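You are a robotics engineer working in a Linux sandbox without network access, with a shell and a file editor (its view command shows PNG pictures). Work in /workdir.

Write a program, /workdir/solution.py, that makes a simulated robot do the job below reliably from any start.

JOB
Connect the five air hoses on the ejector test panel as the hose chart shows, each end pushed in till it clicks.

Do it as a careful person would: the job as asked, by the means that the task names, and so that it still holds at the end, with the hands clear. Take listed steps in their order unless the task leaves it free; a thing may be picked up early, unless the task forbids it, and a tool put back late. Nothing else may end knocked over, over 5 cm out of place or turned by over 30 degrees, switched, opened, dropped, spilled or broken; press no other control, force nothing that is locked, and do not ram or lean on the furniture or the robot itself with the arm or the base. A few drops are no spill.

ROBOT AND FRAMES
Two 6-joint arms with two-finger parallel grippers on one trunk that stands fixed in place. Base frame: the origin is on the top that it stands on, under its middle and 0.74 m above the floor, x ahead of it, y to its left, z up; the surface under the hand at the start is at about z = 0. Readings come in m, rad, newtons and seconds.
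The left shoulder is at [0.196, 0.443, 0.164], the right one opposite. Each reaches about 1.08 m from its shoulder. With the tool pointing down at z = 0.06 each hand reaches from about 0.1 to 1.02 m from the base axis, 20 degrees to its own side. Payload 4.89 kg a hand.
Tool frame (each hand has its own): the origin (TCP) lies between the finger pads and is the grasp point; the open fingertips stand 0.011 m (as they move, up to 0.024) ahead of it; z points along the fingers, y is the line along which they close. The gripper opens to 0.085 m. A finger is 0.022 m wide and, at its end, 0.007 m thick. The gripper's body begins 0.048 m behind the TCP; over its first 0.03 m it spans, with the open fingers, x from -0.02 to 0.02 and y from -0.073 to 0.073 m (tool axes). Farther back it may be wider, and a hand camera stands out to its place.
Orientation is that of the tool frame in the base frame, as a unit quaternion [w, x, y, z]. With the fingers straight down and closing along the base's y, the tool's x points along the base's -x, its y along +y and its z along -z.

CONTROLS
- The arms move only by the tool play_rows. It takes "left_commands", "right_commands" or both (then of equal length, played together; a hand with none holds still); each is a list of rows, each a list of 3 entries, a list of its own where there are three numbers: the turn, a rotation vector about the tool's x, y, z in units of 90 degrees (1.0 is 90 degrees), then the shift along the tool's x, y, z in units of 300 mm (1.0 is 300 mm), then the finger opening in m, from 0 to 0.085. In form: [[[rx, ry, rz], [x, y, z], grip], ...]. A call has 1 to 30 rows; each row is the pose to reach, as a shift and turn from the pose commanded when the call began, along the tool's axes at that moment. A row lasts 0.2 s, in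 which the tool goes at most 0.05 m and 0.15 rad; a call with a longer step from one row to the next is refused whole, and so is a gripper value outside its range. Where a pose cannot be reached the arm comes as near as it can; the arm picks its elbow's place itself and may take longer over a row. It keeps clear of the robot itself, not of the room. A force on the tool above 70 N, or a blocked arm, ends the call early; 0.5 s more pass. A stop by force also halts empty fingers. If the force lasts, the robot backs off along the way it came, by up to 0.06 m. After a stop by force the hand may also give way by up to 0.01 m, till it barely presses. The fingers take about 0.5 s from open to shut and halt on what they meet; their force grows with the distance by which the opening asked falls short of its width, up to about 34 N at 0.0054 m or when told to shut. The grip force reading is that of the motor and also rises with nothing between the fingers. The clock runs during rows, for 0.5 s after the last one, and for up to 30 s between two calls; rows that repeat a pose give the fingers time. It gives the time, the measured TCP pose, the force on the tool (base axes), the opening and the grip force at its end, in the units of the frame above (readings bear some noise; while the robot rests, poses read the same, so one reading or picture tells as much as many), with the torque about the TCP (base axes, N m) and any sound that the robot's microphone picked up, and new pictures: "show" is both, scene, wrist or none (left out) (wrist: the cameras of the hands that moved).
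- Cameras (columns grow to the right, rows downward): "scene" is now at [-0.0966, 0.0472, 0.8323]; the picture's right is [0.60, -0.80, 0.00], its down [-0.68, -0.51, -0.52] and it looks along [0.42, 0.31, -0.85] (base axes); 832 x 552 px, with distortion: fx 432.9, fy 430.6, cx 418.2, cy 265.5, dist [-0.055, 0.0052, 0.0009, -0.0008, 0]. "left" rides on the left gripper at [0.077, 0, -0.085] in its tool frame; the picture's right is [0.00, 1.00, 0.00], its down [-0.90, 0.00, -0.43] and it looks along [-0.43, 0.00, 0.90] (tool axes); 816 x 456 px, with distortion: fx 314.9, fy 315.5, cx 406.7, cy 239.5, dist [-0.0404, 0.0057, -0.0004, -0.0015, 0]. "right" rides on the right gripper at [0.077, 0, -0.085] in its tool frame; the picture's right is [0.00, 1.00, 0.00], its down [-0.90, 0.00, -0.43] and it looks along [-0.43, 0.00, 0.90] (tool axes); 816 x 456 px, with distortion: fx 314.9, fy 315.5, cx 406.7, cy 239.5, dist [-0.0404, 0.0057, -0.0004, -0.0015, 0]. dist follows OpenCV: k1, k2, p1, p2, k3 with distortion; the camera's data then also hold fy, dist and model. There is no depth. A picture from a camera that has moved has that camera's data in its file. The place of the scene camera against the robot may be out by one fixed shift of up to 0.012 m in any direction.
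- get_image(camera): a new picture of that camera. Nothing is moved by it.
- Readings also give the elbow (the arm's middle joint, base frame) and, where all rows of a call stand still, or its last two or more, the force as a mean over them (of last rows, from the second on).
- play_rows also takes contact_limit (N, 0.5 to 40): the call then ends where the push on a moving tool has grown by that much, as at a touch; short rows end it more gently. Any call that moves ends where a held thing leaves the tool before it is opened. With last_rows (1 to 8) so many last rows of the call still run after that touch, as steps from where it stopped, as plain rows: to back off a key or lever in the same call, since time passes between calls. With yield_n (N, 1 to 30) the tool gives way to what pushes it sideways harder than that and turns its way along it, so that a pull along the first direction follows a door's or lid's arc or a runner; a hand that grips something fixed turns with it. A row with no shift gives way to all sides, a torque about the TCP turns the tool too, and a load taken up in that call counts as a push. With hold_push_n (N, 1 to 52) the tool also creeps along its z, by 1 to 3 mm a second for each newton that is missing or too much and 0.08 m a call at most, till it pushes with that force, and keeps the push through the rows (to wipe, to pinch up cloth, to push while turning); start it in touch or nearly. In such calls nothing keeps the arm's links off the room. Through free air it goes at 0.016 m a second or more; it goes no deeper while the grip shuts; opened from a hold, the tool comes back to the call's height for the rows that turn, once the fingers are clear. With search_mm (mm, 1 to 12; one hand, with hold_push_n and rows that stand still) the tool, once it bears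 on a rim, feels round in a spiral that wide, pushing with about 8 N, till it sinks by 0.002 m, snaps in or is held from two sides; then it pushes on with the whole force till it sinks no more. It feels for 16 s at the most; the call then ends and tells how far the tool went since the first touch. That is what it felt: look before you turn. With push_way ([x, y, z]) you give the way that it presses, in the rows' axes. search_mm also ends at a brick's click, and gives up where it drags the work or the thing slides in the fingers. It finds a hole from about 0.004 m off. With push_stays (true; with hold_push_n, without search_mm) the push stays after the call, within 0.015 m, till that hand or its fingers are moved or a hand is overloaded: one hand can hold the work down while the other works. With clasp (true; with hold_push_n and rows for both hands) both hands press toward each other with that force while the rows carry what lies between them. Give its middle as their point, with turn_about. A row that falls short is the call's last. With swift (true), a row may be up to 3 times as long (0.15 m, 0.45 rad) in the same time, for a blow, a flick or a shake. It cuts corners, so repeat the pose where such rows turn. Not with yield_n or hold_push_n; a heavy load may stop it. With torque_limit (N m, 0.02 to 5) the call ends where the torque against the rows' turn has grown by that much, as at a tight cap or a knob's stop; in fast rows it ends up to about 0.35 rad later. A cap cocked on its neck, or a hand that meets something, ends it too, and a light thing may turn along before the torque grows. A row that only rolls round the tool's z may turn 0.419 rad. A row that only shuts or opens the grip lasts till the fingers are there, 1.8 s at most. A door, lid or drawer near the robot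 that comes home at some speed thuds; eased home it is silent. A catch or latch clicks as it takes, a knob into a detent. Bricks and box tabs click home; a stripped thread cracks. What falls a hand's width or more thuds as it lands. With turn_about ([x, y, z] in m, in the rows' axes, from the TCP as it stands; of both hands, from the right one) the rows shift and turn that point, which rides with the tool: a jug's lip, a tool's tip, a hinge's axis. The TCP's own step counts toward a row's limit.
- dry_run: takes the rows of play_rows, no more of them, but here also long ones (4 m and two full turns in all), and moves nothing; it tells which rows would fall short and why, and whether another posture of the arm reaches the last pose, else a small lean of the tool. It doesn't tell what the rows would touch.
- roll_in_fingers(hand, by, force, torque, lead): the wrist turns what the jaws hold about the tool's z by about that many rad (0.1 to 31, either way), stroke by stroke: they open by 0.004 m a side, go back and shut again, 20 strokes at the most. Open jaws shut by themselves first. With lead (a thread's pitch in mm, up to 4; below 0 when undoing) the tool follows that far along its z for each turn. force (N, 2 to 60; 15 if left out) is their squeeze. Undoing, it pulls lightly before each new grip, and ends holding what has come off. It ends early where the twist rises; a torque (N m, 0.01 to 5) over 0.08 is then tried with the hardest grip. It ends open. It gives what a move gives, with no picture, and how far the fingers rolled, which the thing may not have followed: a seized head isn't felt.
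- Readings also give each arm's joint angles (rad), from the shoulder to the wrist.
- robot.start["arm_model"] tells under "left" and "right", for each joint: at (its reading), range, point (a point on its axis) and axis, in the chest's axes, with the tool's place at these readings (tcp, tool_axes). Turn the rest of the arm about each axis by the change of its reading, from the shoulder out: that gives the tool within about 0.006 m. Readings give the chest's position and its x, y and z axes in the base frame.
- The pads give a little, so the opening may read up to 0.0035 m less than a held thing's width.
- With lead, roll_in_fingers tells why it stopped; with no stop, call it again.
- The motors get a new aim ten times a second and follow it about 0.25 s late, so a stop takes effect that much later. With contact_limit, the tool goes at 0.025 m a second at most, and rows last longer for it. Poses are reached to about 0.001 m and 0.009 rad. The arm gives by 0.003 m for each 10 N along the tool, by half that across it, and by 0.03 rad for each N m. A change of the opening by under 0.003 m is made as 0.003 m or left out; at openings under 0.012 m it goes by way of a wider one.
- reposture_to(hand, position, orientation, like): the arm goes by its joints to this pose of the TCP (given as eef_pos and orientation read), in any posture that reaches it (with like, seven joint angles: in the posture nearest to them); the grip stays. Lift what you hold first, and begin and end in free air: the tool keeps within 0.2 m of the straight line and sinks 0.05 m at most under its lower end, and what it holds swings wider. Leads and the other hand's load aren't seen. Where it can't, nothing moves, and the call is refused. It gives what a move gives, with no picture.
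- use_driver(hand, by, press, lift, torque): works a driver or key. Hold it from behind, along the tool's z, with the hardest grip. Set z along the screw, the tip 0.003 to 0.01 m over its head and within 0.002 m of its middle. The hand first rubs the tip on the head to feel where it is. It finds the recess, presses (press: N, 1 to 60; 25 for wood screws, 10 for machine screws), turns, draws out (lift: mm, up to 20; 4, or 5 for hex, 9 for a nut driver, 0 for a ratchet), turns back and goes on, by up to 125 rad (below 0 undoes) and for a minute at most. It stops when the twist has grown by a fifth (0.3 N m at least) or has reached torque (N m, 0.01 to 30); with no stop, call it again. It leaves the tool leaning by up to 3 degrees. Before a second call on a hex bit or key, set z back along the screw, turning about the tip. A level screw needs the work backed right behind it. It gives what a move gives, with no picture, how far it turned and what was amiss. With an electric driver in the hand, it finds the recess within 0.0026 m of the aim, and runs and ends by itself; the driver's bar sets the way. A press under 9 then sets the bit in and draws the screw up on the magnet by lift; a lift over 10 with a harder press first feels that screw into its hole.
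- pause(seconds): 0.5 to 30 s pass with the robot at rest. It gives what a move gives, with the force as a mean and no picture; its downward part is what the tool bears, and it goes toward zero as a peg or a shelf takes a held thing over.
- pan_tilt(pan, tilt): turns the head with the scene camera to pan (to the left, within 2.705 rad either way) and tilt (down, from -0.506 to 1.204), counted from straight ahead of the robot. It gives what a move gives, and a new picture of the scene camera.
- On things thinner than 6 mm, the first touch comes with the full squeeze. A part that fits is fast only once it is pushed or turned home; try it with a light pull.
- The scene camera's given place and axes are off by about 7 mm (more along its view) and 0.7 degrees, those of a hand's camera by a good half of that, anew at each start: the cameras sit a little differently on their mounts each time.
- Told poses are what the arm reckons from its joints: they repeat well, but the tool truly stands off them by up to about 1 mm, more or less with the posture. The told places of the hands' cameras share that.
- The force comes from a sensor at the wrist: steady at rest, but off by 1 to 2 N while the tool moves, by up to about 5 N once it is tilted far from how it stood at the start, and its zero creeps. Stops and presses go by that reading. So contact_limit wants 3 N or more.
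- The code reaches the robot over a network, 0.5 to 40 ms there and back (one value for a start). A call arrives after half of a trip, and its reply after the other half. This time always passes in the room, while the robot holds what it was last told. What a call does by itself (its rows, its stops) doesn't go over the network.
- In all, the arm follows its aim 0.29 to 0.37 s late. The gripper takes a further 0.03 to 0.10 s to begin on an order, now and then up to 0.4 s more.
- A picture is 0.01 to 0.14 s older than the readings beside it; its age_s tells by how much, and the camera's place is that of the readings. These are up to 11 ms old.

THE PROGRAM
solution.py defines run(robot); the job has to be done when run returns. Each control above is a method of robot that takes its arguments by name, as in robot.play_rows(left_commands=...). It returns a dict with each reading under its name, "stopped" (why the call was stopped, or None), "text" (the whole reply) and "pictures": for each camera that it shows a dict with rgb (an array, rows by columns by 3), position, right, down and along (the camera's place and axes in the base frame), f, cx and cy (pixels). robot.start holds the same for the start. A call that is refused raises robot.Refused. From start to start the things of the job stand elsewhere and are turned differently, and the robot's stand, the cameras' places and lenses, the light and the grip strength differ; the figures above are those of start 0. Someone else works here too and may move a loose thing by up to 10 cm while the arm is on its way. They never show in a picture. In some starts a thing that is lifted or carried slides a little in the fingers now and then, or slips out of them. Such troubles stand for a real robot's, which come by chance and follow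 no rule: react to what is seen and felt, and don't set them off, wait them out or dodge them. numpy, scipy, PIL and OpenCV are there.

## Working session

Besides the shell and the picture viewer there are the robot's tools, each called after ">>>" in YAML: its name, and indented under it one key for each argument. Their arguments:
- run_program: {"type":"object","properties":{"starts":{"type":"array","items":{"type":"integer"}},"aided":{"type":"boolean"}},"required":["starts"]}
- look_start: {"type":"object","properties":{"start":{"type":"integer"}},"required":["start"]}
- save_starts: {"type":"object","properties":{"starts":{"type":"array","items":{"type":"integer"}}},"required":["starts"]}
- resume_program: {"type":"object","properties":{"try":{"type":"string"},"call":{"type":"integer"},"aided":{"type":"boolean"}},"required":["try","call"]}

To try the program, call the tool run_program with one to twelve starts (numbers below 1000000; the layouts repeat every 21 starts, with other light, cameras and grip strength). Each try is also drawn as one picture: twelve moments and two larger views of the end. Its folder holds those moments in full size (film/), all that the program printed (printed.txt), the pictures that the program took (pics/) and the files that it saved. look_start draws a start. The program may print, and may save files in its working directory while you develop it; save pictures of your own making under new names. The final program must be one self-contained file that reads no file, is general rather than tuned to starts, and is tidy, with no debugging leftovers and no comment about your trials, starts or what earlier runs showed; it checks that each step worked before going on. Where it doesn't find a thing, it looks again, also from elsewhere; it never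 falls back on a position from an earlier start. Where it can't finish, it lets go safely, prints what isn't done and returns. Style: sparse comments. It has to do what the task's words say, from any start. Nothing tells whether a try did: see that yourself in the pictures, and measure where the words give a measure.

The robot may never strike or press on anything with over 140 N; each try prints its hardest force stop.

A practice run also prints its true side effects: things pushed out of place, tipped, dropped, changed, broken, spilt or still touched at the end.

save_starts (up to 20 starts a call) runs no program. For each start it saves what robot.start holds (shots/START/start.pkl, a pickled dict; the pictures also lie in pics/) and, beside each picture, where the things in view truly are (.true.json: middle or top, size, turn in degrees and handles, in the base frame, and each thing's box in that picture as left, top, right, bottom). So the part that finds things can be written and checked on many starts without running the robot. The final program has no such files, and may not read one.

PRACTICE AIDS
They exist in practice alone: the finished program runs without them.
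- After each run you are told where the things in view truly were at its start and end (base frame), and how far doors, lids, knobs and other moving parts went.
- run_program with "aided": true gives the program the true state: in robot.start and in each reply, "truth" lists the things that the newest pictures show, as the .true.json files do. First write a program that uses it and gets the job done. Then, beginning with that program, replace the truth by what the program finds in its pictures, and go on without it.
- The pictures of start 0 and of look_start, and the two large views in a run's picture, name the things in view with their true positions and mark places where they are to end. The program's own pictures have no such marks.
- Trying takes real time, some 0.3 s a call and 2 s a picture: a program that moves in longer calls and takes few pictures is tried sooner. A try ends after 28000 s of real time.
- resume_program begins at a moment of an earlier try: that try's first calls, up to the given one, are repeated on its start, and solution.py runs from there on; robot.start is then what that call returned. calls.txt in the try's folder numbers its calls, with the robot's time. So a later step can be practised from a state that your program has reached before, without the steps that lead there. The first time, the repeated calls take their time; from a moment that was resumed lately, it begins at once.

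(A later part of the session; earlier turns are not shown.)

```bash
cd /workdir; cat src/d_find.py src/e_plan.py
```

```text
# ---------------------------------------------------------------- finding hoses

MIDDLE = (FRONT + REAR) / 2
PATCH = np.stack(np.meshgrid(*[np.arange(-0.036, 0.0361, 0.0015)] * 2), -1).reshape(-1, 2)
PATCH = PATCH[norm(PATCH) < 0.036]


def square_to(axis):
    u = across(np.eye(3)[np.abs(axis).argmin()], axis)
    return np.array([u, np.cross(axis, u)])


def blobs(view, colour):
    """Rays to the thick spots of a colour, with the depth that each would have as a sleeve."""
    thickness = cv2.distanceTransform(view.mask(colour).astype(np.uint8), cv2.DIST_L2, 5)
    peaks = np.argwhere((thickness >= ndimage.maximum_filter(thickness, 9)) & (thickness > 3.8) & (thickness < 30))
    taken, found = np.zeros(thickness.shape, bool), []
    for v, u in sorted(peaks, key=lambda at: -thickness[at[0], at[1]]):
        if taken[v, u]:
            continue
        size = thickness[v, u]
        top, left = max(v - int(3.5 * size), 0), max(u - int(3.5 * size), 0)
        window = np.s_[top:v + int(3.5 * size) + 1, left:u + int(3.5 * size) + 1]
        labels = ndimage.label(thickness[window] > 0.72 * size, np.ones((3, 3)))[0]
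        core = labels == labels[v - top, u - left]
        taken[window] |= core
        if core.sum() < 3 * size * size:
            row, column = ndimage.center_of_mass(core)
            found.append((view.rays([left + column, top + row])[0], view.f * SLEEVE_R / size))
    return found


@functools.cache
def stencils():
    """Parts of PATCH (sleeve, hose, around, ahead) for sleeves at 48 turns and 10 slants."""
    turn, slant = np.divmod(np.arange(480), 10)
    way = heading(turn * np.pi / 24)[:, :2]
    along, aside = way @ PATCH.T, (way[:, ::-1] * [1, -1]) @ PATCH.T
    short, steep = np.cos(slant * np.pi / 18)[:, None], np.sin(slant * np.pi / 18)[:, None]

    def rod(start, stop, radius):
        bulge = steep * np.sqrt(np.maximum(radius ** 2 - aside ** 2, 0))
        return ((np.abs(aside) < radius) & (along > (start - MIDDLE) * short - bulge)
                & (along < (stop - MIDDLE) * short + bulge))

    body = rod(REAR - 0.002, FRONT + 0.002, 0.0082)
    return np.array([rod(REAR + 0.002, FRONT - 0.001, 0.0056), rod(FERRULE - 0.012, FERRULE - 0.002, 0.0025),
                     rod(REAR - 0.005, TIP + 0.003, 0.0125) & ~body & ~rod(-0.06, REAR, 0.0055),
                     rod(FRONT, TIP + 0.012, 0.003) & ~body], np.float32)


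def likeness(view, colour, middle, trial_axes):
    """For each axis, how much the picture looks like a sleeve there; NaN if it is out of sight."""
    ray = unit(middle - view.eye)
    plane, parts = square_to(ray), stencils()
    shown = view.shows(colour, middle + PATCH @ plane).astype(np.float32)
    seen = parts @ np.isfinite(shown).astype(np.float32)
    score = np.array([0.8, 0.2, -1.2, -0.2]) @ (parts @ np.nan_to_num(shown) / np.maximum(seen, 3))
    score[seen[0] < 0.6 * parts[0].sum(1)] = np.nan
    turn = np.rint(azimuth(trial_axes @ plane.T) * 24 / np.pi) % 48
    slant = np.rint(np.arcsin(np.minimum(np.abs(trial_axes @ ray), 1)) * 18 / np.pi)
    return score[(10 * turn + slant).astype(int)]


def outline(view, centre, axis):
    """Points of a sleeve (along, across, across) on its outline in the picture, with their normals."""
    ring = circle(1.0, 32)[:, :2]
    body = np.concatenate([np.c_[np.full(32, s), ring * r] for s, r in (
        (FRONT, SLEEVE_R - 0.0006), (FRONT - 0.0006, SLEEVE_R), (CHAMFER, SLEEVE_R), (REAR, 0.0048))])
    frame = np.vstack([axis, square_to(axis)])
    pixels = view.project(centre + body @ frame)
    hull = cv2.convexHull(pixels.astype(np.float32), returnPoints=False)[:, 0]
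    edges = np.roll(pixels[hull], -1, 0) - pixels[hull]
    run = np.r_[0, np.cumsum(norm(edges))]
    spots = np.arange(0, run[-1], max(run[-1] / 70, 1.0))
    k = np.searchsorted(run, spots, "right") - 1
    t = ((spots - run[k]) / norm(edges)[k])[:, None]
    points = body[hull[k]] * (1 - t) + body[np.roll(hull, -1)[k]] * t
    normals = unit(edges[k][:, ::-1] * [1, -1])
    at = view.project(centre + points @ frame)
    normals *= np.sign(dot(normals, at - pixels.mean(0)))[:, None]
    scale = view.f / view.depth(centre)
    tip, front, rear, tail = view.project(centre + np.outer([TIP, FRONT, REAR, FERRULE - 0.01], axis))
    clear = (to_segment(at, tip, front) > 0.0034 * scale) & (to_segment(at, rear, tail) > 0.005 * scale)
    return points[clear] @ frame, normals[clear]


def fit_end(views, end):
    """Fits a sleeve's outline to the pictures; also gives the share of it that each one confirms."""
    centre, axis = end.centre, end.axis
    stains = [view.stain(end.colour) for view in views]
    for reach in (0.003, 0.002, 0.0015, 0.001, 0.001):
        tilts, slopes, errors, weights, owners = square_to(axis), [], [], [], []
        for index, (view, stain) in enumerate(zip(views, stains)):
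            points, normals = outline(view, centre, axis)
            seen = ~np.isnan(view.shows(end.colour, centre + points))
            points, normals = points[seen], normals[seen]
            pixels, scale = view.project(centre + points), view.f / view.depth(centre)
            steps = np.linspace(-1, 1, 31) * max(reach * scale, 2.0)
            probes = pixels[:, None] + normals[:, None] * steps[:, None]
            drop = np.nan_to_num(sample(stain, probes - 0.6 * normals[:, None])
                                 - sample(stain, probes + 0.6 * normals[:, None]))
            peak = drop.max(1, initial=0)
            top = np.maximum(drop - 0.75 * peak[:, None], 0) + 1e-9
            moves = [np.broadcast_to(e, points.shape) for e in np.eye(3)] + [np.cross(t, points) for t in tilts]
            shifts = [dot(view.project(centre + points + 1e-4 * m) - pixels, normals) / 1e-4 for m in moves]
            slopes.append(np.stack(shifts + [np.full(len(points), k == index) for k in range(len(views))], -1))
            errors.append(top @ steps / top.sum(1))
            weights.append(np.clip(peak / 8 - 0.5, 0, 1))
            owners.append(np.full(len(points), index))
        J, e, w, owners = (np.concatenate(v) for v in (slopes, errors, weights, owners))
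        # The unknowns: a shift, a tilt, and how far each picture's blur swells the outline.
        prior = np.diag(np.r_[np.full(3, 1e5), np.full(2, 10.0), np.full(len(views), 1.0)])
        x = np.zeros(len(prior))
        for softness in (3.0, 1.5, 0.8, 0.5, 0.5):
            robust = w / (1 + ((e - J @ x) / softness) ** 2) ** 2
            x = np.linalg.solve((J.T * robust) @ J + prior, (J.T * robust) @ e)
        centre, axis = centre + x[:3], rotation(x[3:5] @ tilts) @ axis
    agrees = (np.abs(e - J @ x) < 0.6) & (w > 0.5) & (np.abs(x[5 + owners]) < 1.3)
    return End(end.colour, centre, axis), [agrees[owners == i].sum() / max((owners == i).sum(), 25)
                                           for i in range(len(views))]


def judge(views, end):
    middle = end.centre + MIDDLE * end.axis
    return np.array([likeness(view, end.colour, middle, end.axis[None])[0] for view in views])


def has_metal(view, end):
    """Whether the ferrule or the stem shows bright beside a black sleeve."""
    def gray(places):
        points = end.centre + np.outer(places, end.axis)[:, None] + circle(0.0015, 5)[:, :2] @ square_to(end.axis)
        return sample(view.gray, view.project(points), 0.0)

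    dark = np.median(gray(np.linspace(CHAMFER, FRONT, 9)))
    return max(gray([-0.021, -0.023]).max(), gray([0.012, 0.015]).max()) > 1.5 * dark + 35


def guess_sleeves(views, colour, room):
    """Places, best first, where a thick spot in one view meets the same colour in the others."""
    guesses, disc = [], PATCH[norm(PATCH) < 0.0065]
    for view in views:
        for ray, depth in blobs(view, colour):
            points = view.eye + np.outer(np.arange(0.65 * depth, 1.7 * depth, 0.002) / (ray @ view.R[:, 2]), ray)
            possible = ((points[:, 2] > 0.001) & (points[:, 2] < 0.25) & (room.to_panel(points, plugs=False) > 0.002)
                        & (room.to_walls(points) > -0.03) & (norm((points - BASE)[:, :2]) > 0.075))
            support = np.zeros(len(points))
            for other in views:
                toward = unit(points[len(points) // 2] - other.eye)
                if toward @ ray < 0.99 and possible.any():
                    support += np.nan_to_num(other.shows(colour, points[:, None] + disc @ square_to(toward))).mean(1)
            smooth = ndimage.gaussian_filter1d(support, 1.5) * possible
            peaks = np.flatnonzero((smooth >= ndimage.maximum_filter1d(smooth, 15)) & (support > 0.65) & possible)
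            guesses += [(smooth[k], points[k]) for k in peaks]
    return [place for _, place in sorted(guesses, key=lambda guess: -guess[0])]


def find_ends(views, colour, room):
    """The hose ends that at least two of the views show."""
    trial_axes, tried, ends = directions(400), [], []
    for middle in guess_sleeves(views, colour, room):
        if any(norm(middle - e.centre) < 0.016 for e in ends) or any(norm(middle - m) < 0.003 for m in tried):
            continue
        tried.append(middle)
        scores = np.array([likeness(view, colour, middle, trial_axes) for view in views])
        best = np.maximum(np.nan_to_num(scores) - 0.25, 0).sum(0).argmax()
        witnesses = [view for view, score in zip(views, scores[:, best]) if score > 0.35]
        if len(witnesses) < 2:
            continue
        end, shares = fit_end(witnesses, End(colour, middle - MIDDLE * trial_axes[best], trial_axes[best]))
        scores = judge(views, end)
        flipped = End(colour, end.centre + 2 * MIDDLE * end.axis, -end.axis)
        if np.nansum(judge(witnesses, flipped)) > np.nansum(judge(witnesses, end)):
            end, shares = fit_end(witnesses, flipped)
            scores = judge(views, end)
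        if (sorted(shares)[-2] > 0.65 and (scores > 0.6).sum() >= max(2, (scores < 0.2).sum())
                and all(norm(end.centre - e.centre) > 0.011 for e in ends)
                and room.to_panel(end.centre, plugs=False) > 0.004
                and (colour != "black" or sum(has_metal(view, end) for view in witnesses) >= 2)):
            ends.append(end)
    return ends


def arch(one, other, n=24):
    """The line that a hose would take between two ends."""
    a, b = one.centre + FERRULE * one.axis, other.centre + FERRULE * other.axis
    t = np.linspace(0, 1, 200)[:, None]
    for pull in np.arange(0.03, 0.2, 0.005):
        curve = ((1 - t) ** 3 * a + 3 * t * (1 - t) ** 2 * (a - pull * one.axis)
                 + 3 * t * t * (1 - t) * (b - pull * other.axis) + t ** 3 * b)
        run = np.r_[0, np.cumsum(norm(np.diff(curve, axis=0)))]
        if run[-1] > HOSE_LENGTH:
            break
    return curve[np.searchsorted(run, np.linspace(0, 0.999 * run[-1], n))]


def trace(views, root, room):
    """Follows a hose from one end; gives its line, its other end and the share that the pictures confirm."""
    masks = [view.mask(root.colour) for view in views]
    fields = [ndimage.gaussian_filter(ndimage.distance_transform_edt(mask) - ndimage.distance_transform_edt(~mask), 0.7)
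              for mask in masks]

    def strays(points, radius):
        inside = np.array([np.where(np.isnan(view.shows(root.colour, points)), np.nan,
                                    sample(field, view.project(points)) * view.depth(points) / view.f)
                           for view, field in zip(views, fields)])
        return np.where(inside > radius + 0.005, np.nan, np.clip(radius - inside, 0, 0.005))

    bends = np.vstack([0 * UP, 0.13 * directions(14), 0.3 * directions(22), 0.55 * directions(22)])
    radii = [HOSE_R] * 24 + [0.004, SLEEVE_R, 0.004]
    lines, ways, costs = (root.centre + FERRULE * root.axis)[None, None], -root.axis[None], np.zeros(1)
    for radius in radii:
        turned = unit(ways[:, None] + bends)
        points = lines[:, -1:] + HOSE_LENGTH / 24 * turned
        stiffness, weight = (60, 1) if radius == HOSE_R else (200, 2)
        total = costs[:, None] + stiffness * (1 - dot(turned, ways[:, None])) + weight * (
            np.nan_to_num(strays(points, radius), nan=0.0024) ** 2 / 0.0022 ** 2).sum(0)
        total += 3 * (np.minimum(points[..., 2], room.to_panel(points, plugs=False)) < 0)
        order = np.argsort(total, axis=None)[:6000]
        cells = np.rint(np.c_[points.reshape(-1, 3)[order] / 0.002, turned.reshape(-1, 3)[order] / 0.25])
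        keep = order[np.sort(np.unique(cells, axis=0, return_index=True)[1])[:500]]
        parent, bend = np.divmod(keep, len(bends))
        lines = np.concatenate([lines[parent], points[parent, bend][:, None]], 1)
        ways, costs = turned[parent, bend], total[parent, bend]
    best = lines[0]
    axis = unit(best[-1] - best[-4])
    confirmed = (strays(best[1:], np.array(radii)) < 0.003).sum(0) >= 2
    fine = np.stack([np.interp(np.linspace(0, 24, 73), np.arange(25), v) for v in best[:25].T], -1)
    return fine, End(root.colour, best[-4] - FERRULE * axis, axis), confirmed.mean()


def lying_hoses(views, room):
    """Points of the table that hoses cover."""
    grid = np.stack(np.meshgrid(np.arange(-0.38, 0.36, 0.002), np.arange(-0.49, 0.4, 0.002), [0.004]), -1)
    points = room.place(grid.reshape(-1, 3))
    points = points[(room.to_panel(points) > 0) & (room.to_walls(points) > 0)]
    covered = np.zeros(len(points), bool)
    for colour in ("yellow", "blue", "black"):
        shown = np.array([view.shows(colour, points) for view in views])
        covered |= (shown == 1).sum(0) >= np.maximum(2, 2 * (shown == 0).sum(0) + 1)
    return points[covered]


# ---------------------------------------------------------------- planning

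# How an end lies in the hand: its centre in the tool's frame, and its lean from the tool's z.
Hold = collections.namedtuple("Hold", "centre lean")
Grip = collections.namedtuple("Grip", "cost p R back opening hold roll depth skew")
LEANS, CROSS_LEANS, DEPTHS = (0.61, 0.785, 0.96), (1.27, 1.57, 1.85), (0.0095, 0.0076, 0.0057)
LOOSE, STANDOFF = 0.026, 0.035
AZIMUTHS = np.arange(36) * np.pi / 18 - np.pi
JOINT_WEIGHTS = np.array([1.5, 1.5, 1.0, 1.0, 1.0, 0.6])


def tool_axes(axis, side, lean):
    """The hand leans from a sleeve's axis toward side."""
    c, s = np.cos(lean)[..., None], np.sin(lean)[..., None]
    return axes(axis * s + side * c, axis * c - side * s)


def held_axis(hold):
    return np.array([np.sin(hold.lean), 0, np.cos(hold.lean)])


def upright(hold, tip, way):
    """The tool pose that stands a held end on tip, with the hand leaning toward azimuth way."""
    side = heading(np.asarray(way, float))
    R = tool_axes(np.broadcast_to(-UP, side.shape), side, np.float64(hold.lean))
    return tip + TIP * UP - R @ hold.centre, R


def plugged_end(room, port, colour):
    return End(colour, room.port(port) + (TIP - HOME_DEPTH) * UP, -UP)


def seated_arch(room, hose):
    return arch(*(plugged_end(room, port, hose.colour) for port in hose.ports), 60)


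def fellow(hose, port):
    return hose.ports[hose.ports[0] == port]


def next_hoses(room, hoses):
    """The like hoses nearest the robot; but those on the right go last if one of them would pen the shoulder in."""
    middles = {hose: np.mean([PORTS[port] for port in hose.ports], 0) for hose in hoses}
    penned = any(room.with_hose(seated_arch(room, hose)).swing_limit > -1.5 for hose in hoses)
    ranks = {hose: (penned and y < 0, round(x, 2), hose.colour) for hose, (x, y, _) in middles.items()}
    return [hose for hose in hoses if ranks[hose] == min(ranks.values())]


def grip_pose(end, side, lean, depth, skew):
    """The tool pose whose lower pad corners reach depth past the sleeve's axis."""
    lean, skew = np.asarray(lean), np.asarray(skew)
    depth = depth + 2 * FINGER_HALF * np.minimum(np.cos(lean), 0)
    side = across(side, end.axis)
    axis = end.axis * np.cos(skew)[..., None] + np.cross(side, end.axis) * np.sin(skew)[..., None]
    R = tool_axes(axis, side, lean)
    corner = FRONT - 0.0005 - 2 * FINGER_HALF * np.sin(lean) - MIDDLE
    p = end.centre + MIDDLE * end.axis + axis * corner[..., None] - side * depth[..., None]
    p = p - R @ [-FINGER_HALF, 0, FINGERTIP]
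    return p, R, ((end.centre + MIDDLE * (end.axis - axis) - p)[..., None, :] @ R)[..., 0, :]


def tightness(spare):
    return np.where(spare < 0, np.inf, np.maximum(1 - spare / 0.012, 0) ** 2)


def grips(room, end, hoses, leans=LEANS):
    """The ways to take an end, cheapest first. Those with CROSS_LEANS can carry it but not plug it in."""
    top = across(UP + [1e-3, 0, 0], end.axis)
    flat = abs(end.axis[2]) < 0.3
    found = []
    for skew in (0.0, 0.2, -0.2, 0.4, -0.4, 0.6, -0.6) if flat else (0.0,):
        roll, lean, depth, steep = (v.ravel() for v in np.meshgrid(
            [0.0] if skew else np.arange(24) * np.pi / 12, leans, DEPTHS, [0.0, 0.7]))
        side = top * np.cos(roll)[:, None] + np.cross(end.axis, top) * np.sin(roll)[:, None]
        p, R, centre = grip_pose(end, side, lean, depth, np.full(len(roll), skew))
        back = side * np.cos(steep)[:, None] - end.axis * np.sin(steep)[:, None]
        opening = LOOSE + 0.028 * abs(np.tan(skew))
        pads = p[:, 2] + (R[:, 2] @ hand_balls(opening)[:12, :3].T).min(1) - room.origin[2]
        cost = (4 * abs(skew) + 150 * (DEPTHS[0] - depth) + 0.3 * steep
                + np.where(lean > LEANS[-1], 2.8 + np.abs(np.cos(lean)), 0.8 * (lean - LEANS[0]))
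                + 900 * (1 - back[:, 2]) * np.maximum(0.009 - pads, 0))
        for away in (0, 0.45 * STANDOFF, STANDOFF):
            ok = np.isfinite(cost)
            q = inverse(p[ok] + away * back[ok], R[ok])
            cost[ok] += 0.5 * tightness(room.clearance(q, opening)) + 120 * room.brushing(q, opening, hoses)
        found += [Grip(cost[k], p[k], R[k], back[k], opening, Hold(centre[k], lean[k]), side[k], depth[k], skew)
                  for k in np.flatnonzero(np.isfinite(cost))]
    return sorted(found, key=lambda grip: grip.cost)


def posture_cost(room, q, opening, hoses):
    return 0.5 * tightness(room.clearance(q, opening)) + 2500 * room.brushing(q, opening, hoses) ** 2


def retreat(way, toward):
    """Two shifts that take the hand off a plugged end, and out from under a hose that runs toward that azimuth."""
    beside = wrap(way - toward)
    swerve = np.sign(beside) * np.maximum(1.65 - np.abs(beside), 0)
    first = 0.014 * heading(way + np.clip(swerve, -0.25, 0.25))
    return first, first + 0.018 * heading(way + swerve) + 0.012 * np.maximum(1 - 3 * np.abs(swerve), 0)[..., None] * UP


def seat_costs(room, port, hold, hoses, toward):
    """The cost of pushing a held end into a port, for each of AZIMUTHS."""
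    p, R = upright(hold, room.port(port) - HOME_DEPTH * UP, AZIMUTHS)
    return sum(weight * posture_cost(room, inverse(p + shift, R), LOOSE - 0.002, hoses) for shift, weight in (
        (0 * UP, 1.0), (0.03 * UP, 0.3), (0.06 * UP, 0.2), (retreat(AZIMUTHS, toward)[1], 0.5)))


def fence(room, root, tips, hoses):
    """How nearly a hose that arches from root to each of tips meets other hoses."""
    spokes = root + (tips - root)[..., None, :] * np.linspace(0.15, 1, 12)[:, None]
    flat = [points[points[:, 2] > 0.05] * [1, 1, 0] for points in hoses]
    return np.maximum(1 - room.to_hoses(spokes * [1, 1, 0], flat).min(-1) / 0.025, 0)


def strain(p, R, hold, pivot):
    """How tightly the hand draws a hose that sits in the port at pivot, and winds it round a finger."""
    axis = held_axis(hold)
    run = ((pivot + 0.059 * UP - p)[..., None, :] @ R)[..., 0, :] - hold.centre - (FERRULE - 0.03) * axis
    wound = np.arctan2(np.abs(run[..., 1]), run @ np.cross(axis, [0, 1, 0])) - np.pi / 2
    wound = np.maximum(wound, 0) * np.where(run @ axis < 0, norm(np.cross(unit(run), axis)), 1)
    return 3 * wound ** 2 + 20 * (wound > 1.15) + 200 * np.maximum(norm(run) + 0.012 * wound - 0.16, 0)


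class Carry:
    """A map of the ways in which the free end of a hose that sits in first can be brought over its port."""

    def __init__(self, room, hose, first, lean):
        self.room, self.pivot = room, room.port(first)
        self.hoses = [points for other, points in room.hoses.items() if other != hose]
        port, penned = fellow(hose, first), room.with_hose(seated_arch(room, hose))
        hold = Hold(grip_pose(End("", 0 * UP, -UP), [1.0, 0, 0], lean, DEPTHS[0], 0.0)[2], lean)
        offset = (room.port(port) - self.pivot)[:2]
        out, radius, way = np.meshgrid(azimuth(offset) + AZIMUTHS, norm(offset) + [-0.03, 0, 0.025, 0.05], AZIMUTHS,
                                       indexing="ij")
        tips = self.pivot * [1, 1, 0] + radius[..., None] * heading(out) + 0.085 * UP
        poses = upright(hold, tips, way)
        q, cost = inverse(*poses), strain(*poses, hold, self.pivot)
        ok = np.isfinite(q[..., 0]) & (cost < 20)
        cost += 8 * fence(room, self.pivot, tips[:, :, :1], self.hoses) + 800 * np.maximum(0.012 - room.to_panel(tips), 0)
        cost[ok] += posture_cost(penned, q[ok], 0.014, self.hoses)
        cost[~ok] = np.inf
        # The swing round the pivot is unrolled to three quarters of a turn each way.
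        steps = np.arange(-27, 28)
        nodes = np.arange(len(steps) * cost[0].size).reshape(len(steps), *cost[0].shape)
        cost, self.q = cost[(steps + 18) % 36].ravel(), q[(steps + 18) % 36].reshape(-1, 6)
        self.out = np.repeat(azimuth(offset) + steps * np.pi / 18, nodes[0].size)
        edges = []
        for step in list(itertools.product((1, 0, -1), repeat=3))[:13]:
            a, b = (v[max(step[0], 0):, max(step[1], 0):4 + min(step[1], 0)].ravel()
                    for v in (nodes, np.roll(nodes, step, (0, 1, 2))))
            weight = norm(np.array(step)) * (0.03 + 0.08 * (cost[a] + cost[b]))
            edges.append(np.c_[a, b, weight][(weight < np.inf) & (np.abs(self.q[a] - self.q[b]).max(1) < 0.6)])
        a, b, weight = np.vstack(edges).T
        graph = coo_matrix((weight, (a.astype(int), b.astype(int))), (len(cost), len(cost)))
        seat = seat_costs(penned, port, hold, self.hoses, azimuth(-offset)) + cost[nodes[27, 1]] * 0.5
        self.goals = nodes[27, 1][seat < np.inf]
        self.costs, self.toward = dijkstra(graph, False, self.goals, True)
        self.costs += seat[seat < np.inf, None]

    def entries(self, end, grip):
        """A few good (cost, joint angles after the lift, goal, node) for a grip."""
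        q, out = inverse(grip.p + 0.02 * UP, grip.R), azimuth(end.centre - self.pivot)
        nodes = np.flatnonzero((np.abs(wrap(self.out - out)) < 0.4) & np.isfinite(self.costs).any(0))
        if np.isnan(q).any() or not len(nodes):
            return []
        # A hose stays free of twist if its end turns twice as far as it swings.
        turn = (self.q[self.goals] - q) @ [-1, 0, 0, 0, 0, 1]
        swing = self.out[self.goals, None] - self.out[nodes] + wrap(self.out[nodes] - out)
        strains = strain(*forward(np.linspace(q, self.q[nodes], 8)), grip.hold, self.pivot)
        costs = (self.costs[:, nodes] + 0.12 * (turn[:, None] - 2 * swing) ** 2
                 + 0.25 * (np.abs(self.q[nodes] - q) ** 1.5) @ JOINT_WEIGHTS
                 + strains.max(0) - np.minimum(strains[0], 2))
        return [(costs[:, k].min(), q, costs[:, k].argmin(), nodes[k]) for k in np.argsort(costs.min(0))[:18:6]]

    def lift_cost(self, q, node, hold):
        path = np.linspace(q, self.q[node], 12)
        p, R = forward(path)
        tips = p + R @ (hold.centre + TIP * held_axis(hold))
        return (posture_cost(self.room, path[1:], 0.014, self.hoses).max()
                + 300 * np.maximum(0.003 - np.minimum(self.room.to_panel(tips), tips[:, 2]), 0).max())

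    def path(self, q, goal, node):
        nodes = [node]
        while nodes[-1] != self.goals[goal]:
            nodes.append(self.toward[goal, nodes[-1]])
        return list(zip(*forward(np.vstack([np.linspace(q, self.q[node], 12)[:-1], self.q[nodes]]))))


def plan_second(room, end, carries, hoses, shunned=(), tries=40):
    """The cheapest (cost, grip, path) that brings a free end over its port, or None."""
    options, seen = [], set()
    for grip in grips(room, end, hoses):
        kind = (*np.round(grip.roll, 2), grip.hold.lean, grip.skew)
        if grip.hold.lean in carries and kind not in seen and len(seen) < tries:
            seen.add(kind)
            extra = grip.cost + 1.5 * sum(grip.roll @ roll > 0.85 for roll in shunned)
            options += [(cost + extra, grip, *rest) for cost, *rest in carries[grip.hold.lean].entries(end, grip)]
    best = (np.inf,)
    for cost, grip, q, goal, node in sorted(options, key=lambda option: option[0])[:tries]:
        if cost < best[0]:
            cost += carries[grip.hold.lean].lift_cost(q, node, grip.hold)
        if cost < best[0]:
            best = (cost, grip, carries[grip.hold.lean].path(q, goal, node))
    return best if best[0] < np.inf else None


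def hanging_end(root, out):
    """Where the free end comes to rest when the other one stands upright as root."""
    way = heading(np.float64(out))
    return End(root.colour, root.centre * [1, 1, 0] + 0.174 * way + 0.018 * UP, 0.5 * way - 0.866 * UP)


def hanging_hose(root, out):
    free = hanging_end(root, out)
    return np.vstack([arch(root, free, 60), free.centre + np.outer([REAR, MIDDLE, FRONT], free.axis)])


def landing_costs(room, hose, first):
    """For each of AZIMUTHS, the cost of going on from a hose that hangs that way out of first."""
    root, carries = plugged_end(room, first, hose.colour), {LEANS[0]: Carry(room, hose, first, LEANS[0])}
    others, costs = carries[LEANS[0]].hoses, []
    sweep = links(np.linspace([-1.7, 0, 2, 2, 1.6, 0], [0.4, 0, 2, 2, 1.6, 0], 8))
    for out in AZIMUTHS:
        free, points = hanging_end(root, out), hanging_hose(root, out)
        cost = (2 * np.clip(1 - room.to_panel(points[-12:] + 0.01 * UP).min() / 0.02, 0, 1.5)
                + 2 * np.clip(1 - room.to_walls(points).min() / 0.04, 0, 2)
                + 2 * np.clip(0.3 - to_upper_arm(points[20:], sweep).min() / 0.04, 0, 2)
                + 6 * fence(room, root.centre, free.centre, others))
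        plan = plan_second(room, free, carries, others + [points[:45]], tries=5) if cost < 7 else None
        costs.append(cost + 0.7 * min(plan[0] if plan else 10, 10))
    return ndimage.gaussian_filter1d(np.array(costs), 1.2, mode="wrap")


def first_costs(room, colour, landings, hold, flop):
    """The cost of each (port, index in AZIMUTHS) for a first end whose hose flops by flop from straight ahead."""
    costs, outs, hoses = {}, AZIMUTHS + np.pi + flop, list(room.hoses.values())
    for port, landing in landings.items():
        root = plugged_end(room, port, colour)
        cost = seat_costs(room, port, hold, hoses, outs) + np.interp(outs, AZIMUTHS, landing, period=2 * np.pi)
        hose = root.centre + turned_about(hanging_hose(root, 0)[20::6] - root.centre, outs)
        for height in (0, 0.1, 0.2):
            q = inverse(*upright(hold, room.port(port) + height * UP, AZIMUTHS))
            cost += posture_cost(room, q, 0.014, hoses) + 1.5 * np.clip(
                1 - to_upper_arm(hose + height * UP, links(np.nan_to_num(q))).min(1) / 0.04, 0, 2)
        costs.update({(port, k): cost[k] for k in np.flatnonzero(np.isfinite(cost))})
    return costs


def viewpoints(room, points, distance, count, near, floor, steepness=0.6, axis=None):
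    """Tool poses near the joint angles given that see points from different sides."""
    target, outward = points.mean(0), directions(260)
    outward = outward[outward[:, 2] > steepness]
    eyes = target + distance * outward
    lines = points[:, None] + unit(eyes[:, None] - points)[:, :, None] * np.linspace(0.008, 0.16, 16)[:, None]
    open_ = (np.minimum(room.to_panel(lines, plugs=False), room.to_walls(lines) + 0.025) > 0.002).all(-1)
    which, spin = np.divmod(np.arange(12 * len(eyes)), 12)
    p, R = camera_pose(eyes[which], target, heading(spin * np.pi / 6), above=0.22)
    seen = (points - eyes[which, None]) @ R @ rotation([0, -CAMERA_LEAN, 0])
    column, row = np.abs(seen[..., 1]) / seen[..., 2], -seen[..., 0] / seen[..., 2]
    framed = (seen[..., 2] > 0.05) & (column < 1.1) & (np.abs(row + 0.03) < 0.62) & (row < np.maximum(
        0.02, 0.7 * (column - 0.3)))
    q = inverse(p, R)
    cost = 5 * (1 - (framed & open_[which]).mean(1)) + 0.3 * np.abs(q - near) @ JOINT_WEIGHTS
    if axis is not None:
        cost += 2 * (outward[which] @ axis) ** 4 + 20 * np.maximum(
            0.008 - room.to_hoses(lines[:, :, 3:]).min((1, 2)), 0)[which]
    ok = np.flatnonzero(np.isfinite(cost) & (p[:, 2] > floor))
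    ok = ok[room.clearance(q[ok], LOOSE) > 0.005]
    ok = ok[room.brushing(q[ok], LOOSE + 0.02, shoulder=False) == 0]
    cost[ok] += 300 * room.shouldering(np.linspace(near[0], q[ok, 0], 8)).max(0)
    poses = []
    while len(ok) and len(poses) < count:
        k = ok[cost[ok].argmin()]
        poses.append((p[k], R[k]))
        apart = outward[which] @ outward[which[k]]
        cost += 0.25 * np.abs(q - q[k]) @ JOINT_WEIGHTS
        ok = ok[apart[ok] < np.cos(0.55)]
    return poses
```

```bash
cd /workdir; sed -n 1,330p src/f_job.py
```

```text
# ---------------------------------------------------------------- measuring what is held

FLOPS = np.radians(np.arange(-140, 141, 2))


def sight_port(views, guess):
    """Where the pictures put a port's mouth."""
    A, b = np.eye(3), guess.copy()
    for view in views:
        pixel = find_bore(view, guess, 0.003)
        if pixel is not None:
            ray = view.rays(pixel)[0]
            weight = 12 * (np.eye(3) - np.outer(ray, ray))
            A, b = A + weight, b + weight @ view.eye
    return np.linalg.solve(A, b)


def sight_hold(view, hold, colour):
    """The hold, corrected if the sleeve's edges show that it has slid in the fingers."""
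    (p, R), axis, sideways = view.pose, held_axis(hold), np.eye(3)[1]
    side, shifts = np.cross(sideways, axis), np.arange(-0.01, 0.01, 0.0001)
    metal = np.sqrt(view.gray + 5) if colour == "black" else (
        np.sqrt(view.rgb.min(2) + 5.0) - 0.5 * view.stain(colour) / np.sqrt(view.gray + 20))
    metal = cv2.GaussianBlur(metal, (0, 0), 0.6)
    marks = hold.centre + np.array([[FRONT - 0.0003, 0.0062], [REAR, 0.0043], [FERRULE, 0.0041]]) @ [axis, side]
    steps = []
    for mark, half, sign in zip(marks, (0.0015, 0.0035, 0.0025), (1, -1, 1)):
        points = mark + shifts[:, None, None] * axis + np.outer(np.linspace(-half, half, 9), sideways)
        steps.append(np.maximum(sign * np.gradient(sample(metal, view.project(p + points @ R.T), 0.0).mean(1)), 0))
    match = ndimage.maximum_filter1d(steps, 15).prod(0)
    if match.max() < 0.005:
        return hold
    steps = np.array(steps) * (np.abs(shifts - shifts[match > 0.98 * match.max()].mean()) < 0.0013)
    weights = np.maximum(steps - 0.6 * steps.max(1, keepdims=True), 0) + 1e-12
    slid = weights @ shifts / weights.sum(1)
    normals = np.cross(sideways, marks + np.outer(slid, axis) - R.T @ (view.eye - p))[::2]
    along, aside = np.linalg.solve(normals @ np.c_[axis, side], normals @ axis * slid[::2]) - 0.0005
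    log('   sight', 1000 * along, 1000 * aside, 1000 * (slid[1] - slid[2]), match.max())  #dev
    if not 0.0001 < slid[1] - slid[2] < 0.0011:
        return hold
    return hold._replace(centre=hold.centre + along * (abs(along) > 0.0012) * axis
                         + aside * (abs(aside) > 0.0023) * side)


def flop_scores(view, end):
    """For each of FLOPS, how much the far end of the held hose seems to hang that way."""
    R, covered = view.pose[1], cv2.dilate(view.hand.astype(np.float32), np.ones((13, 13)))
    out, reach, drop = np.meshgrid(azimuth(-R[:, 0]) + FLOPS, np.arange(0.14, 0.181, 0.01),
                                   np.arange(0.02, 0.091, 0.005), indexing="ij")
    centres = end.centre + reach[..., None] * heading(out) - drop[..., None] * UP
    axis = 0.45 * heading(out) - 0.893 * UP
    frame = np.stack([axis, unit(np.cross(axis, centres - view.eye))], -2)

    def share(along, aside):
        points = centres[..., None, :] + np.array(list(itertools.product(along, aside))) @ frame
        hidden = (np.abs(unit(points - view.eye) @ R[:, 1]) < 0.11) | (sample(covered, view.project(points)) > 0)
        shown = np.where(hidden, np.nan, view.shows(end.colour, points))
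        return np.nansum(shown, -1) / np.maximum(np.isfinite(shown).sum(-1), 1), np.isfinite(shown).mean(-1)

    body, seen = share(np.linspace(-0.014, 0.005, 5), [-0.004, 0, 0.004])
    flanks = [share(np.linspace(-0.025, 0.005, 5), [aside])[0] for aside in (-0.013, 0.013)]
    tail = np.max([share([-0.032, -0.04, -0.048], [aside])[0] for aside in (-0.004, 0, 0.004)], 0)
    score = np.maximum(body + 0.3 * tail - np.maximum(*flanks) - 0.5 * share([0.016, 0.022], [-0.006, 0.006])[0],
                       0.5 * body)
    score = (np.where(seen > 0.45, score, 0.7 - 0.06 * FLOPS[:, None, None] ** 2)
             - 0.08 * ((drop - 0.051) / 0.025) ** 2 - 0.08 * ((reach - 0.167) / 0.02) ** 2)
    # The near part of the hose already bends toward the same side.
    gap = np.linspace(-0.006, 0.006, 25)
    profile = sample(view.stain(end.colour), view.project(end.centre - 0.047 * end.axis + np.outer(gap, R[:, 1])))
    bend = 210 * gap[ndimage.uniform_filter1d(profile, 7, mode="nearest").argmax()]
    # Far to the side only the middle of the hose is in the picture.
    root = End(end.colour, 0.069 * UP, -UP)
    middle = end.centre + turned_about(hanging_hose(root, 0)[25:48] - root.centre, out[:, 0, 0])
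    off = sample(ndimage.distance_transform_edt(~view.mask(end.colour)), view.project(middle))
    met = (off * view.depth(middle) / view.f < 0.012) & np.isfinite(view.shows(end.colour, middle))
    far = np.clip(4 * (np.abs(FLOPS) - 1.5), 0, 1) * (bend * np.sign(FLOPS) > 0.4) * np.minimum(met.sum(1) / 6, 1)
    return score.max((1, 2)) + 0.35 * far - np.clip(0.5 * np.abs(np.clip(FLOPS, -1.3, 1.3) - bend) - 0.2, 0, 0.4)


# ---------------------------------------------------------------- the job

LOOKOUTS = ((0.3, 0.41, 0.36), (0.3, 0.3, 0.4), (0.26, 0.5, 0.4))
CALIBRATION = (((-0.02, 0.17, 0.28), (-0.02, 0.06, 0), (0.7, -0.7, 0)), ((0.09, 0, 0.24), (-0.05, 0, 0.05), (0, -1, 0)),
               ((-0.04, 0, 0.22), (-0.04, 0, 0), (1, 0.3, 0)), ((-0.02, -0.17, 0.28), (-0.02, -0.06, 0), (0.3, 1, 0)))
CHART_EYES, CHART_MIDDLE = ((0.03, -0.04, 0.36), (0.02, -0.1, 0.39), (0.05, 0.08, 0.38)), (0.26, 0, 0.12)
LEFT_REST, RIGHT_REST = np.array([0.3, 0.0, 1.5, 1.5, np.pi / 2, 0.0]), np.array([0.5, -0.3, 0.32])
HIGH, CARRY = 0.21, 0.33
TURNING_PLACE, LAYING_PLACE = (0.1, -0.08, CARRY), (-0.13, -0.31, 0.014)
PECKS = sorted(itertools.product(np.arange(-3, 4) * 0.0022, np.arange(-1, 2) * 0.0018),
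               key=lambda at: np.hypot(at[0] + 0.0008, 2.2 * at[1]))[:15]
SETBACKS_PER_HOSE, MOST_STEPS = 8, 70


class Setback(Exception):
    pass


def spread(x0, x1, y0, y1, z=0.01):
    return np.array([(x, y, z) for x in np.linspace(x0, x1, 5) for y in np.linspace(y0, y1, 4)])


def spots_on(end):
    return end.centre + np.outer([TIP, FRONT, MIDDLE, REAR, FERRULE - 0.01], end.axis)


def clutter(lying, end):
    """The points of hoses on the table, but for those of this end."""
    return lying[to_segment(lying, *(end.centre + np.outer([TIP, -0.05], end.axis))) > 0.0095]


class Job:
    def __init__(self, robot):
        self.robot = robot
        self.arm = Arm(robot, Room(np.array(LOOKOUTS[0]) * [1, 1, 0] + [0.07, 0, 0]))
        self.hoses, self.latched = [], set()
        self.standoff, self.unloaded, self.hold, self.dropped = None, None, None, False
        self.shunned, self.tried = collections.defaultdict(list), collections.defaultdict(list)
        self.setbacks, self.snags = collections.Counter(), collections.Counter()

    @property
    def room(self):
        return self.arm.room

    def tour(self, poses, floor):
        return [self.arm.look() for p, R in poses if self.arm.travel(p, R, floor, hold=2)]

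    def survey(self, points, distance=0.33, count=3):
        self.rise(HIGH)
        return self.tour(viewpoints(self.room, points, distance, count, self.arm.joints, HIGH, 0.7), HIGH)

    def rise(self, height, **options):
        """Goes up along the freest straight line."""
        p, R = self.arm.aim
        if p[2] > height - 0.005:
            return True
        slants = np.vstack([0 * UP, circle(0.25, 8), circle(0.6, 8)])
        points = p + (UP + slants)[:, None] * np.linspace(0, height - p[2], 25)[:, None]
        q = inverse(points, np.broadcast_to(R, points.shape[:2] + (3, 3)))
        spare = self.room.clearance(q, self.arm.width)
        free = np.logical_and.accumulate(spare >= np.clip(spare[:, :1], -0.02, 0) - 0.001, 1).sum(1)
        brush = self.room.brushing(q, self.arm.width).mean(1)
        k = (free / 25 - 60 * brush - 0.15 * norm(slants)).argmax()
        log('   rise', k, free[k], brush[k])  #dev
        return self.arm.move(points[k, free[k] - 1] if free[k] else points[0, 6], step=0.02, **options)

    def park_right_arm(self):
        start = self.robot.start
        w, x, y, z = start["right_orientation"]
        shift = Rotation.from_quat([x, y, z, w]).inv().apply(RIGHT_REST - start["right_eef_pos"])
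        self.robot.play_rows(right_commands=[[[0, 0, 0], (shift * t / 0.3).tolist(), 0.085]
                                             for t in np.linspace(0, 1, int(norm(shift) / 0.04) + 2)[1:]])

    def locate_panel(self):
        for eye in np.array(LOOKOUTS):
            views = self.tour([camera_pose(eye, eye * [1, 1, 0], [1, 0, 0])], 0.2)
            room = find_panel(views[0]) if views else None
            if room:
                self.arm.room = room
                views += self.tour([camera_pose(room.place(eye), room.place(at), away)
                                    for eye, at, away in CALIBRATION], 0.15)
                fitted = calibrate(views, room)
                if fitted:
                    self.arm.mount, self.arm.room = fitted
                    log('ROOM', self.arm.mount, self.room.origin, self.room.yaw)  #dev
                    return
        raise Setback("the panel was not found")

    def study_chart(self):
        room = self.room
        for eye in CHART_EYES:
            for view in self.tour([camera_pose(room.place(eye), room.place(CHART_MIDDLE), [1, 0, 0.5], 0.15)], 0.2):
                self.hoses = read_chart(view, room) or []
            if self.hoses:
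                log('CHART', self.hoses)  #dev
                return
        raise Setback("the chart could not be read")

    def loose_ends(self, views, colour):
        plugs = [plugged_end(self.room, port, colour).centre for port in self.room.plugged]
        ends = [self.settled(end) for end in find_ends(views, colour, self.room)
                if all(norm(end.centre - plug) > 0.012 for plug in plugs) and self.room.to_hoses(end.centre) > 0.008]
        for end in ends: log('  found', end.centre, end.axis, versus(end))  #dev
        return ends

    def settled(self, end):
        """Puts an end that seems to lie on the table exactly on it, and none below it."""
        table, slope = self.room.origin[2], end.axis[2]
        if abs(end.centre[2] - table - SLEEVE_R) < 0.0018 and abs(slope) < 0.05:
            return End(end.colour, np.r_[end.centre[:2], table + SLEEVE_R], unit(end.axis * [1, 1, 0]))
        lowest = min(along * slope - radius * norm(end.axis[:2])
                     for along, radius in ((TIP - 0.0008, 0.002), (FRONT, SLEEVE_R), (CHAMFER, SLEEVE_R)))
        return end._replace(centre=np.r_[end.centre[:2], max(end.centre[2], table - lowest)])

    def refine(self, end, grip=None):
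        """Measures an end from close by, in postures like that of the grip."""
        near = inverse(grip.p, grip.R) if grip else self.arm.joints
        views = []
        for p, R in viewpoints(self.room, spots_on(end), 0.19, 4, near, end.centre[2] + 0.05, 0.4, end.axis):
            views += self.tour([(p, R)], min(p[2], HIGH))
            if len(views) < 2:
                continue
            for guess in itertools.chain([end], (other for other in find_ends(views, end.colour, self.room)
                                                 if norm(other.centre - end.centre) < 0.015)):
                fitted, shares = fit_end(views, fit_end(views, guess)[0])
                log('  refine', fitted.centre, fitted.axis, shares, versus(fitted))  #dev
                if sorted(shares)[-2] > 0.9 - 0.1 * len(views):
                    return self.settled(fitted), [view for view, share in zip(views, shares) if share > 0.5]
        raise Setback(f"the {end.colour} end is not where it was seen")

    def confirm(self, end, views):
        """A last look at an end, which may have crept or been moved."""
        view = self.arm.look()
        fitted, shares = fit_end(views + [view], end)
        log('  standoff', fitted.centre, fitted.axis, shares, versus(fitted))  #dev
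        if shares[-1] < 0.5:
            alone, (share,) = fit_end([view], fit_end([view], end)[0])
            log('  standoff alone', alone.centre, alone.axis, share, versus(alone))  #dev
            if share > max(0.6, shares[-1] + 0.2):
                shift = alone.centre - end.centre + MIDDLE * (alone.axis - end.axis)
                ray = unit(end.centre - view.eye)
                fitted, shares = end._replace(centre=end.centre + shift - ray * (shift @ ray)), [share]
        if shares[-1] < 0.3 or norm(fitted.centre - end.centre) > 0.006 or fitted.axis @ end.axis < 0.98:
            raise Setback(f"the {end.colour} end has moved")
        return self.settled(fitted)

    def take(self, end, grip, views):
        arm = self.arm
        log('  grip', grip.cost, grip.p, 'lean', grip.hold.lean, 'depth', grip.depth, 'skew', grip.skew, 'roll', grip.roll, 'back', grip.back)  #dev
        above = grip.p + STANDOFF * grip.back
        if not arm.travel(above, grip.R, min(above[2], 0.1), grip=grip.opening, hold=2):
            raise Setback(f"no way leads to the {end.colour} end")
        end = self.confirm(end, views)
        p, R, _ = grip_pose(end, grip.roll, grip.hold.lean, grip.depth, grip.skew)
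        self.standoff, self.unloaded = arm.aim, arm.force
        arm.move(p + 0.6 * STANDOFF * grip.back, R, step=0.01)
        if arm.move(p, R, step=0.004, hold=2, contact_limit=5):
            arm.settle(p, R)
        elif norm(arm.pose[0] - p) < max(0.003, grip.depth - 0.0045):
            arm.move(arm.pose[0] + 0.0007 * grip.back, R, hold=1)
        else:
            raise Setback(f"the fingers met something on their way to the {end.colour} end")
        p, R = arm.pose
        arm.play([], grip=0, hold=3)
        arm.trail.clear()
        log('  closed', arm.width, arm.reply['left_gripper_force'], arm.force, arm.pose[0] - p)  #dev
        if not self.holding():
            raise Setback(f"the fingers did not close on the {end.colour} sleeve")
        axis = R.T @ end.axis
        hold = Hold(None, np.arctan2(axis[0], axis[2]))
        middle = R.T @ (end.centre + MIDDLE * end.axis - p) * [1, 0, 1]
        self.hold = hold._replace(centre=middle - MIDDLE * held_axis(hold))
        log('  hold', self.hold)  #dev
        arm.look(); log('   held', versus(self.held(end.colour)))  #dev

    def held(self, colour):
        p, R = self.arm.pose
        return End(colour, p + R @ self.hold.centre, R @ held_axis(self.hold))

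    def holding(self):
        return 0.0113 < self.arm.width < 0.0142

    def check_grip(self):
        if not self.holding():
            self.dropped = True
            raise Setback("the end slipped out of the fingers")

    def first_end(self, hoses):
        """Picks up a loose hose and plugs one end of it in, as one of these like hoses."""
        arm, room, colour = self.arm, self.room, hoses[0].colour
        side = 1 if sum(PORTS[port][1] for port in hoses[0].ports) > 0 else -1
        regions = [spread(-0.24, 0.24, 0.16 * side, 0.38 * side), spread(-0.24, 0.24, -0.16 * side, -0.38 * side)]
        regions.insert(0 if self.dropped else 2, spread(-0.24, 0.16, -0.18, 0.18))

        def ways(end):
            return grips(room, end, [clutter(lying, end), *room.hoses.values()], LEANS + CROSS_LEANS)

        def cost(option):
            grip, end = option
            return (grip.cost + 3 * sum(norm(end.centre - place) < 0.02 for place in self.shunned[colour])
                    + 20 * self.dropped * room.to_panel(end.centre))

        for region in regions:
            views = self.survey(room.place(region))
            lying = lying_hoses(views, room)
            options = [(found[0], end) for end in self.loose_ends(views, colour) if (found := ways(end))]
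            if options:
                break
        else:
            raise Setback(f"no {colour} hose was found within reach")
        grip, end = min(options, key=cost)
        self.shunned[colour].append(end.centre)
        end, views = self.refine(end, grip)
        found = ways(end)
        if not found:
            raise Setback(f"the {colour} end is out of reach")
        self.take(end, found[0], views)
        arm.move(arm.aim[0] + 0.02 * UP, step=0.02)
        if found[0].hold.lean in LEANS:
            self.plug_first(hoses, 7 + 1.5 * self.setbacks[hoses[0]])
        else:
            self.lay_out(colour)

    def lay_out(self, colour):
        """Lays the held hose down in the open, where its ends are easy to take."""
        arm, room = self.arm, self.room
        R = tool_axes(-room.R[:, 0], UP, self.hold.lean)
        p = room.place(LAYING_PLACE) - R @ self.hold.centre
        if not (self.rise(CARRY + 0.05, contact_limit=6) and arm.travel(p + room.R @ [0.13, 0, 0.35], R, CARRY, 0.7)
                and arm.travel(p, R, speed=0.4, hold=3)):
            raise Setback(f"the {colour} hose could not be laid out")
        self.check_grip()
        arm.play([], grip=LOOSE + 0.006, hold=3)
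        self.standoff, self.dropped = None, False
        self.rise(HIGH)
        arm.play([], grip=LOOSE)

    def replug(self, hose, port):
        """Draws a first end out of its port again, by a grip from which its hose will fall better."""
        arm, cleared, own = self.arm, self.room.without(hose), self.room.hoses[hose]
        end, out = plugged_end(cleared, port, hose.colour), azimuth(own[len(own) // 3] - own[0])
        landings = self.landings(cleared, [hose])
        found = grips(self.room, end, [own[norm(own - end.centre) > 0.06], *cleared.hoses.values()])
        if not found:
            raise Setback(f"the {hose.colour} end in {port} is out of reach")

        @functools.cache
        def outlook(way):
            flop = wrap(out - way - np.pi)
```

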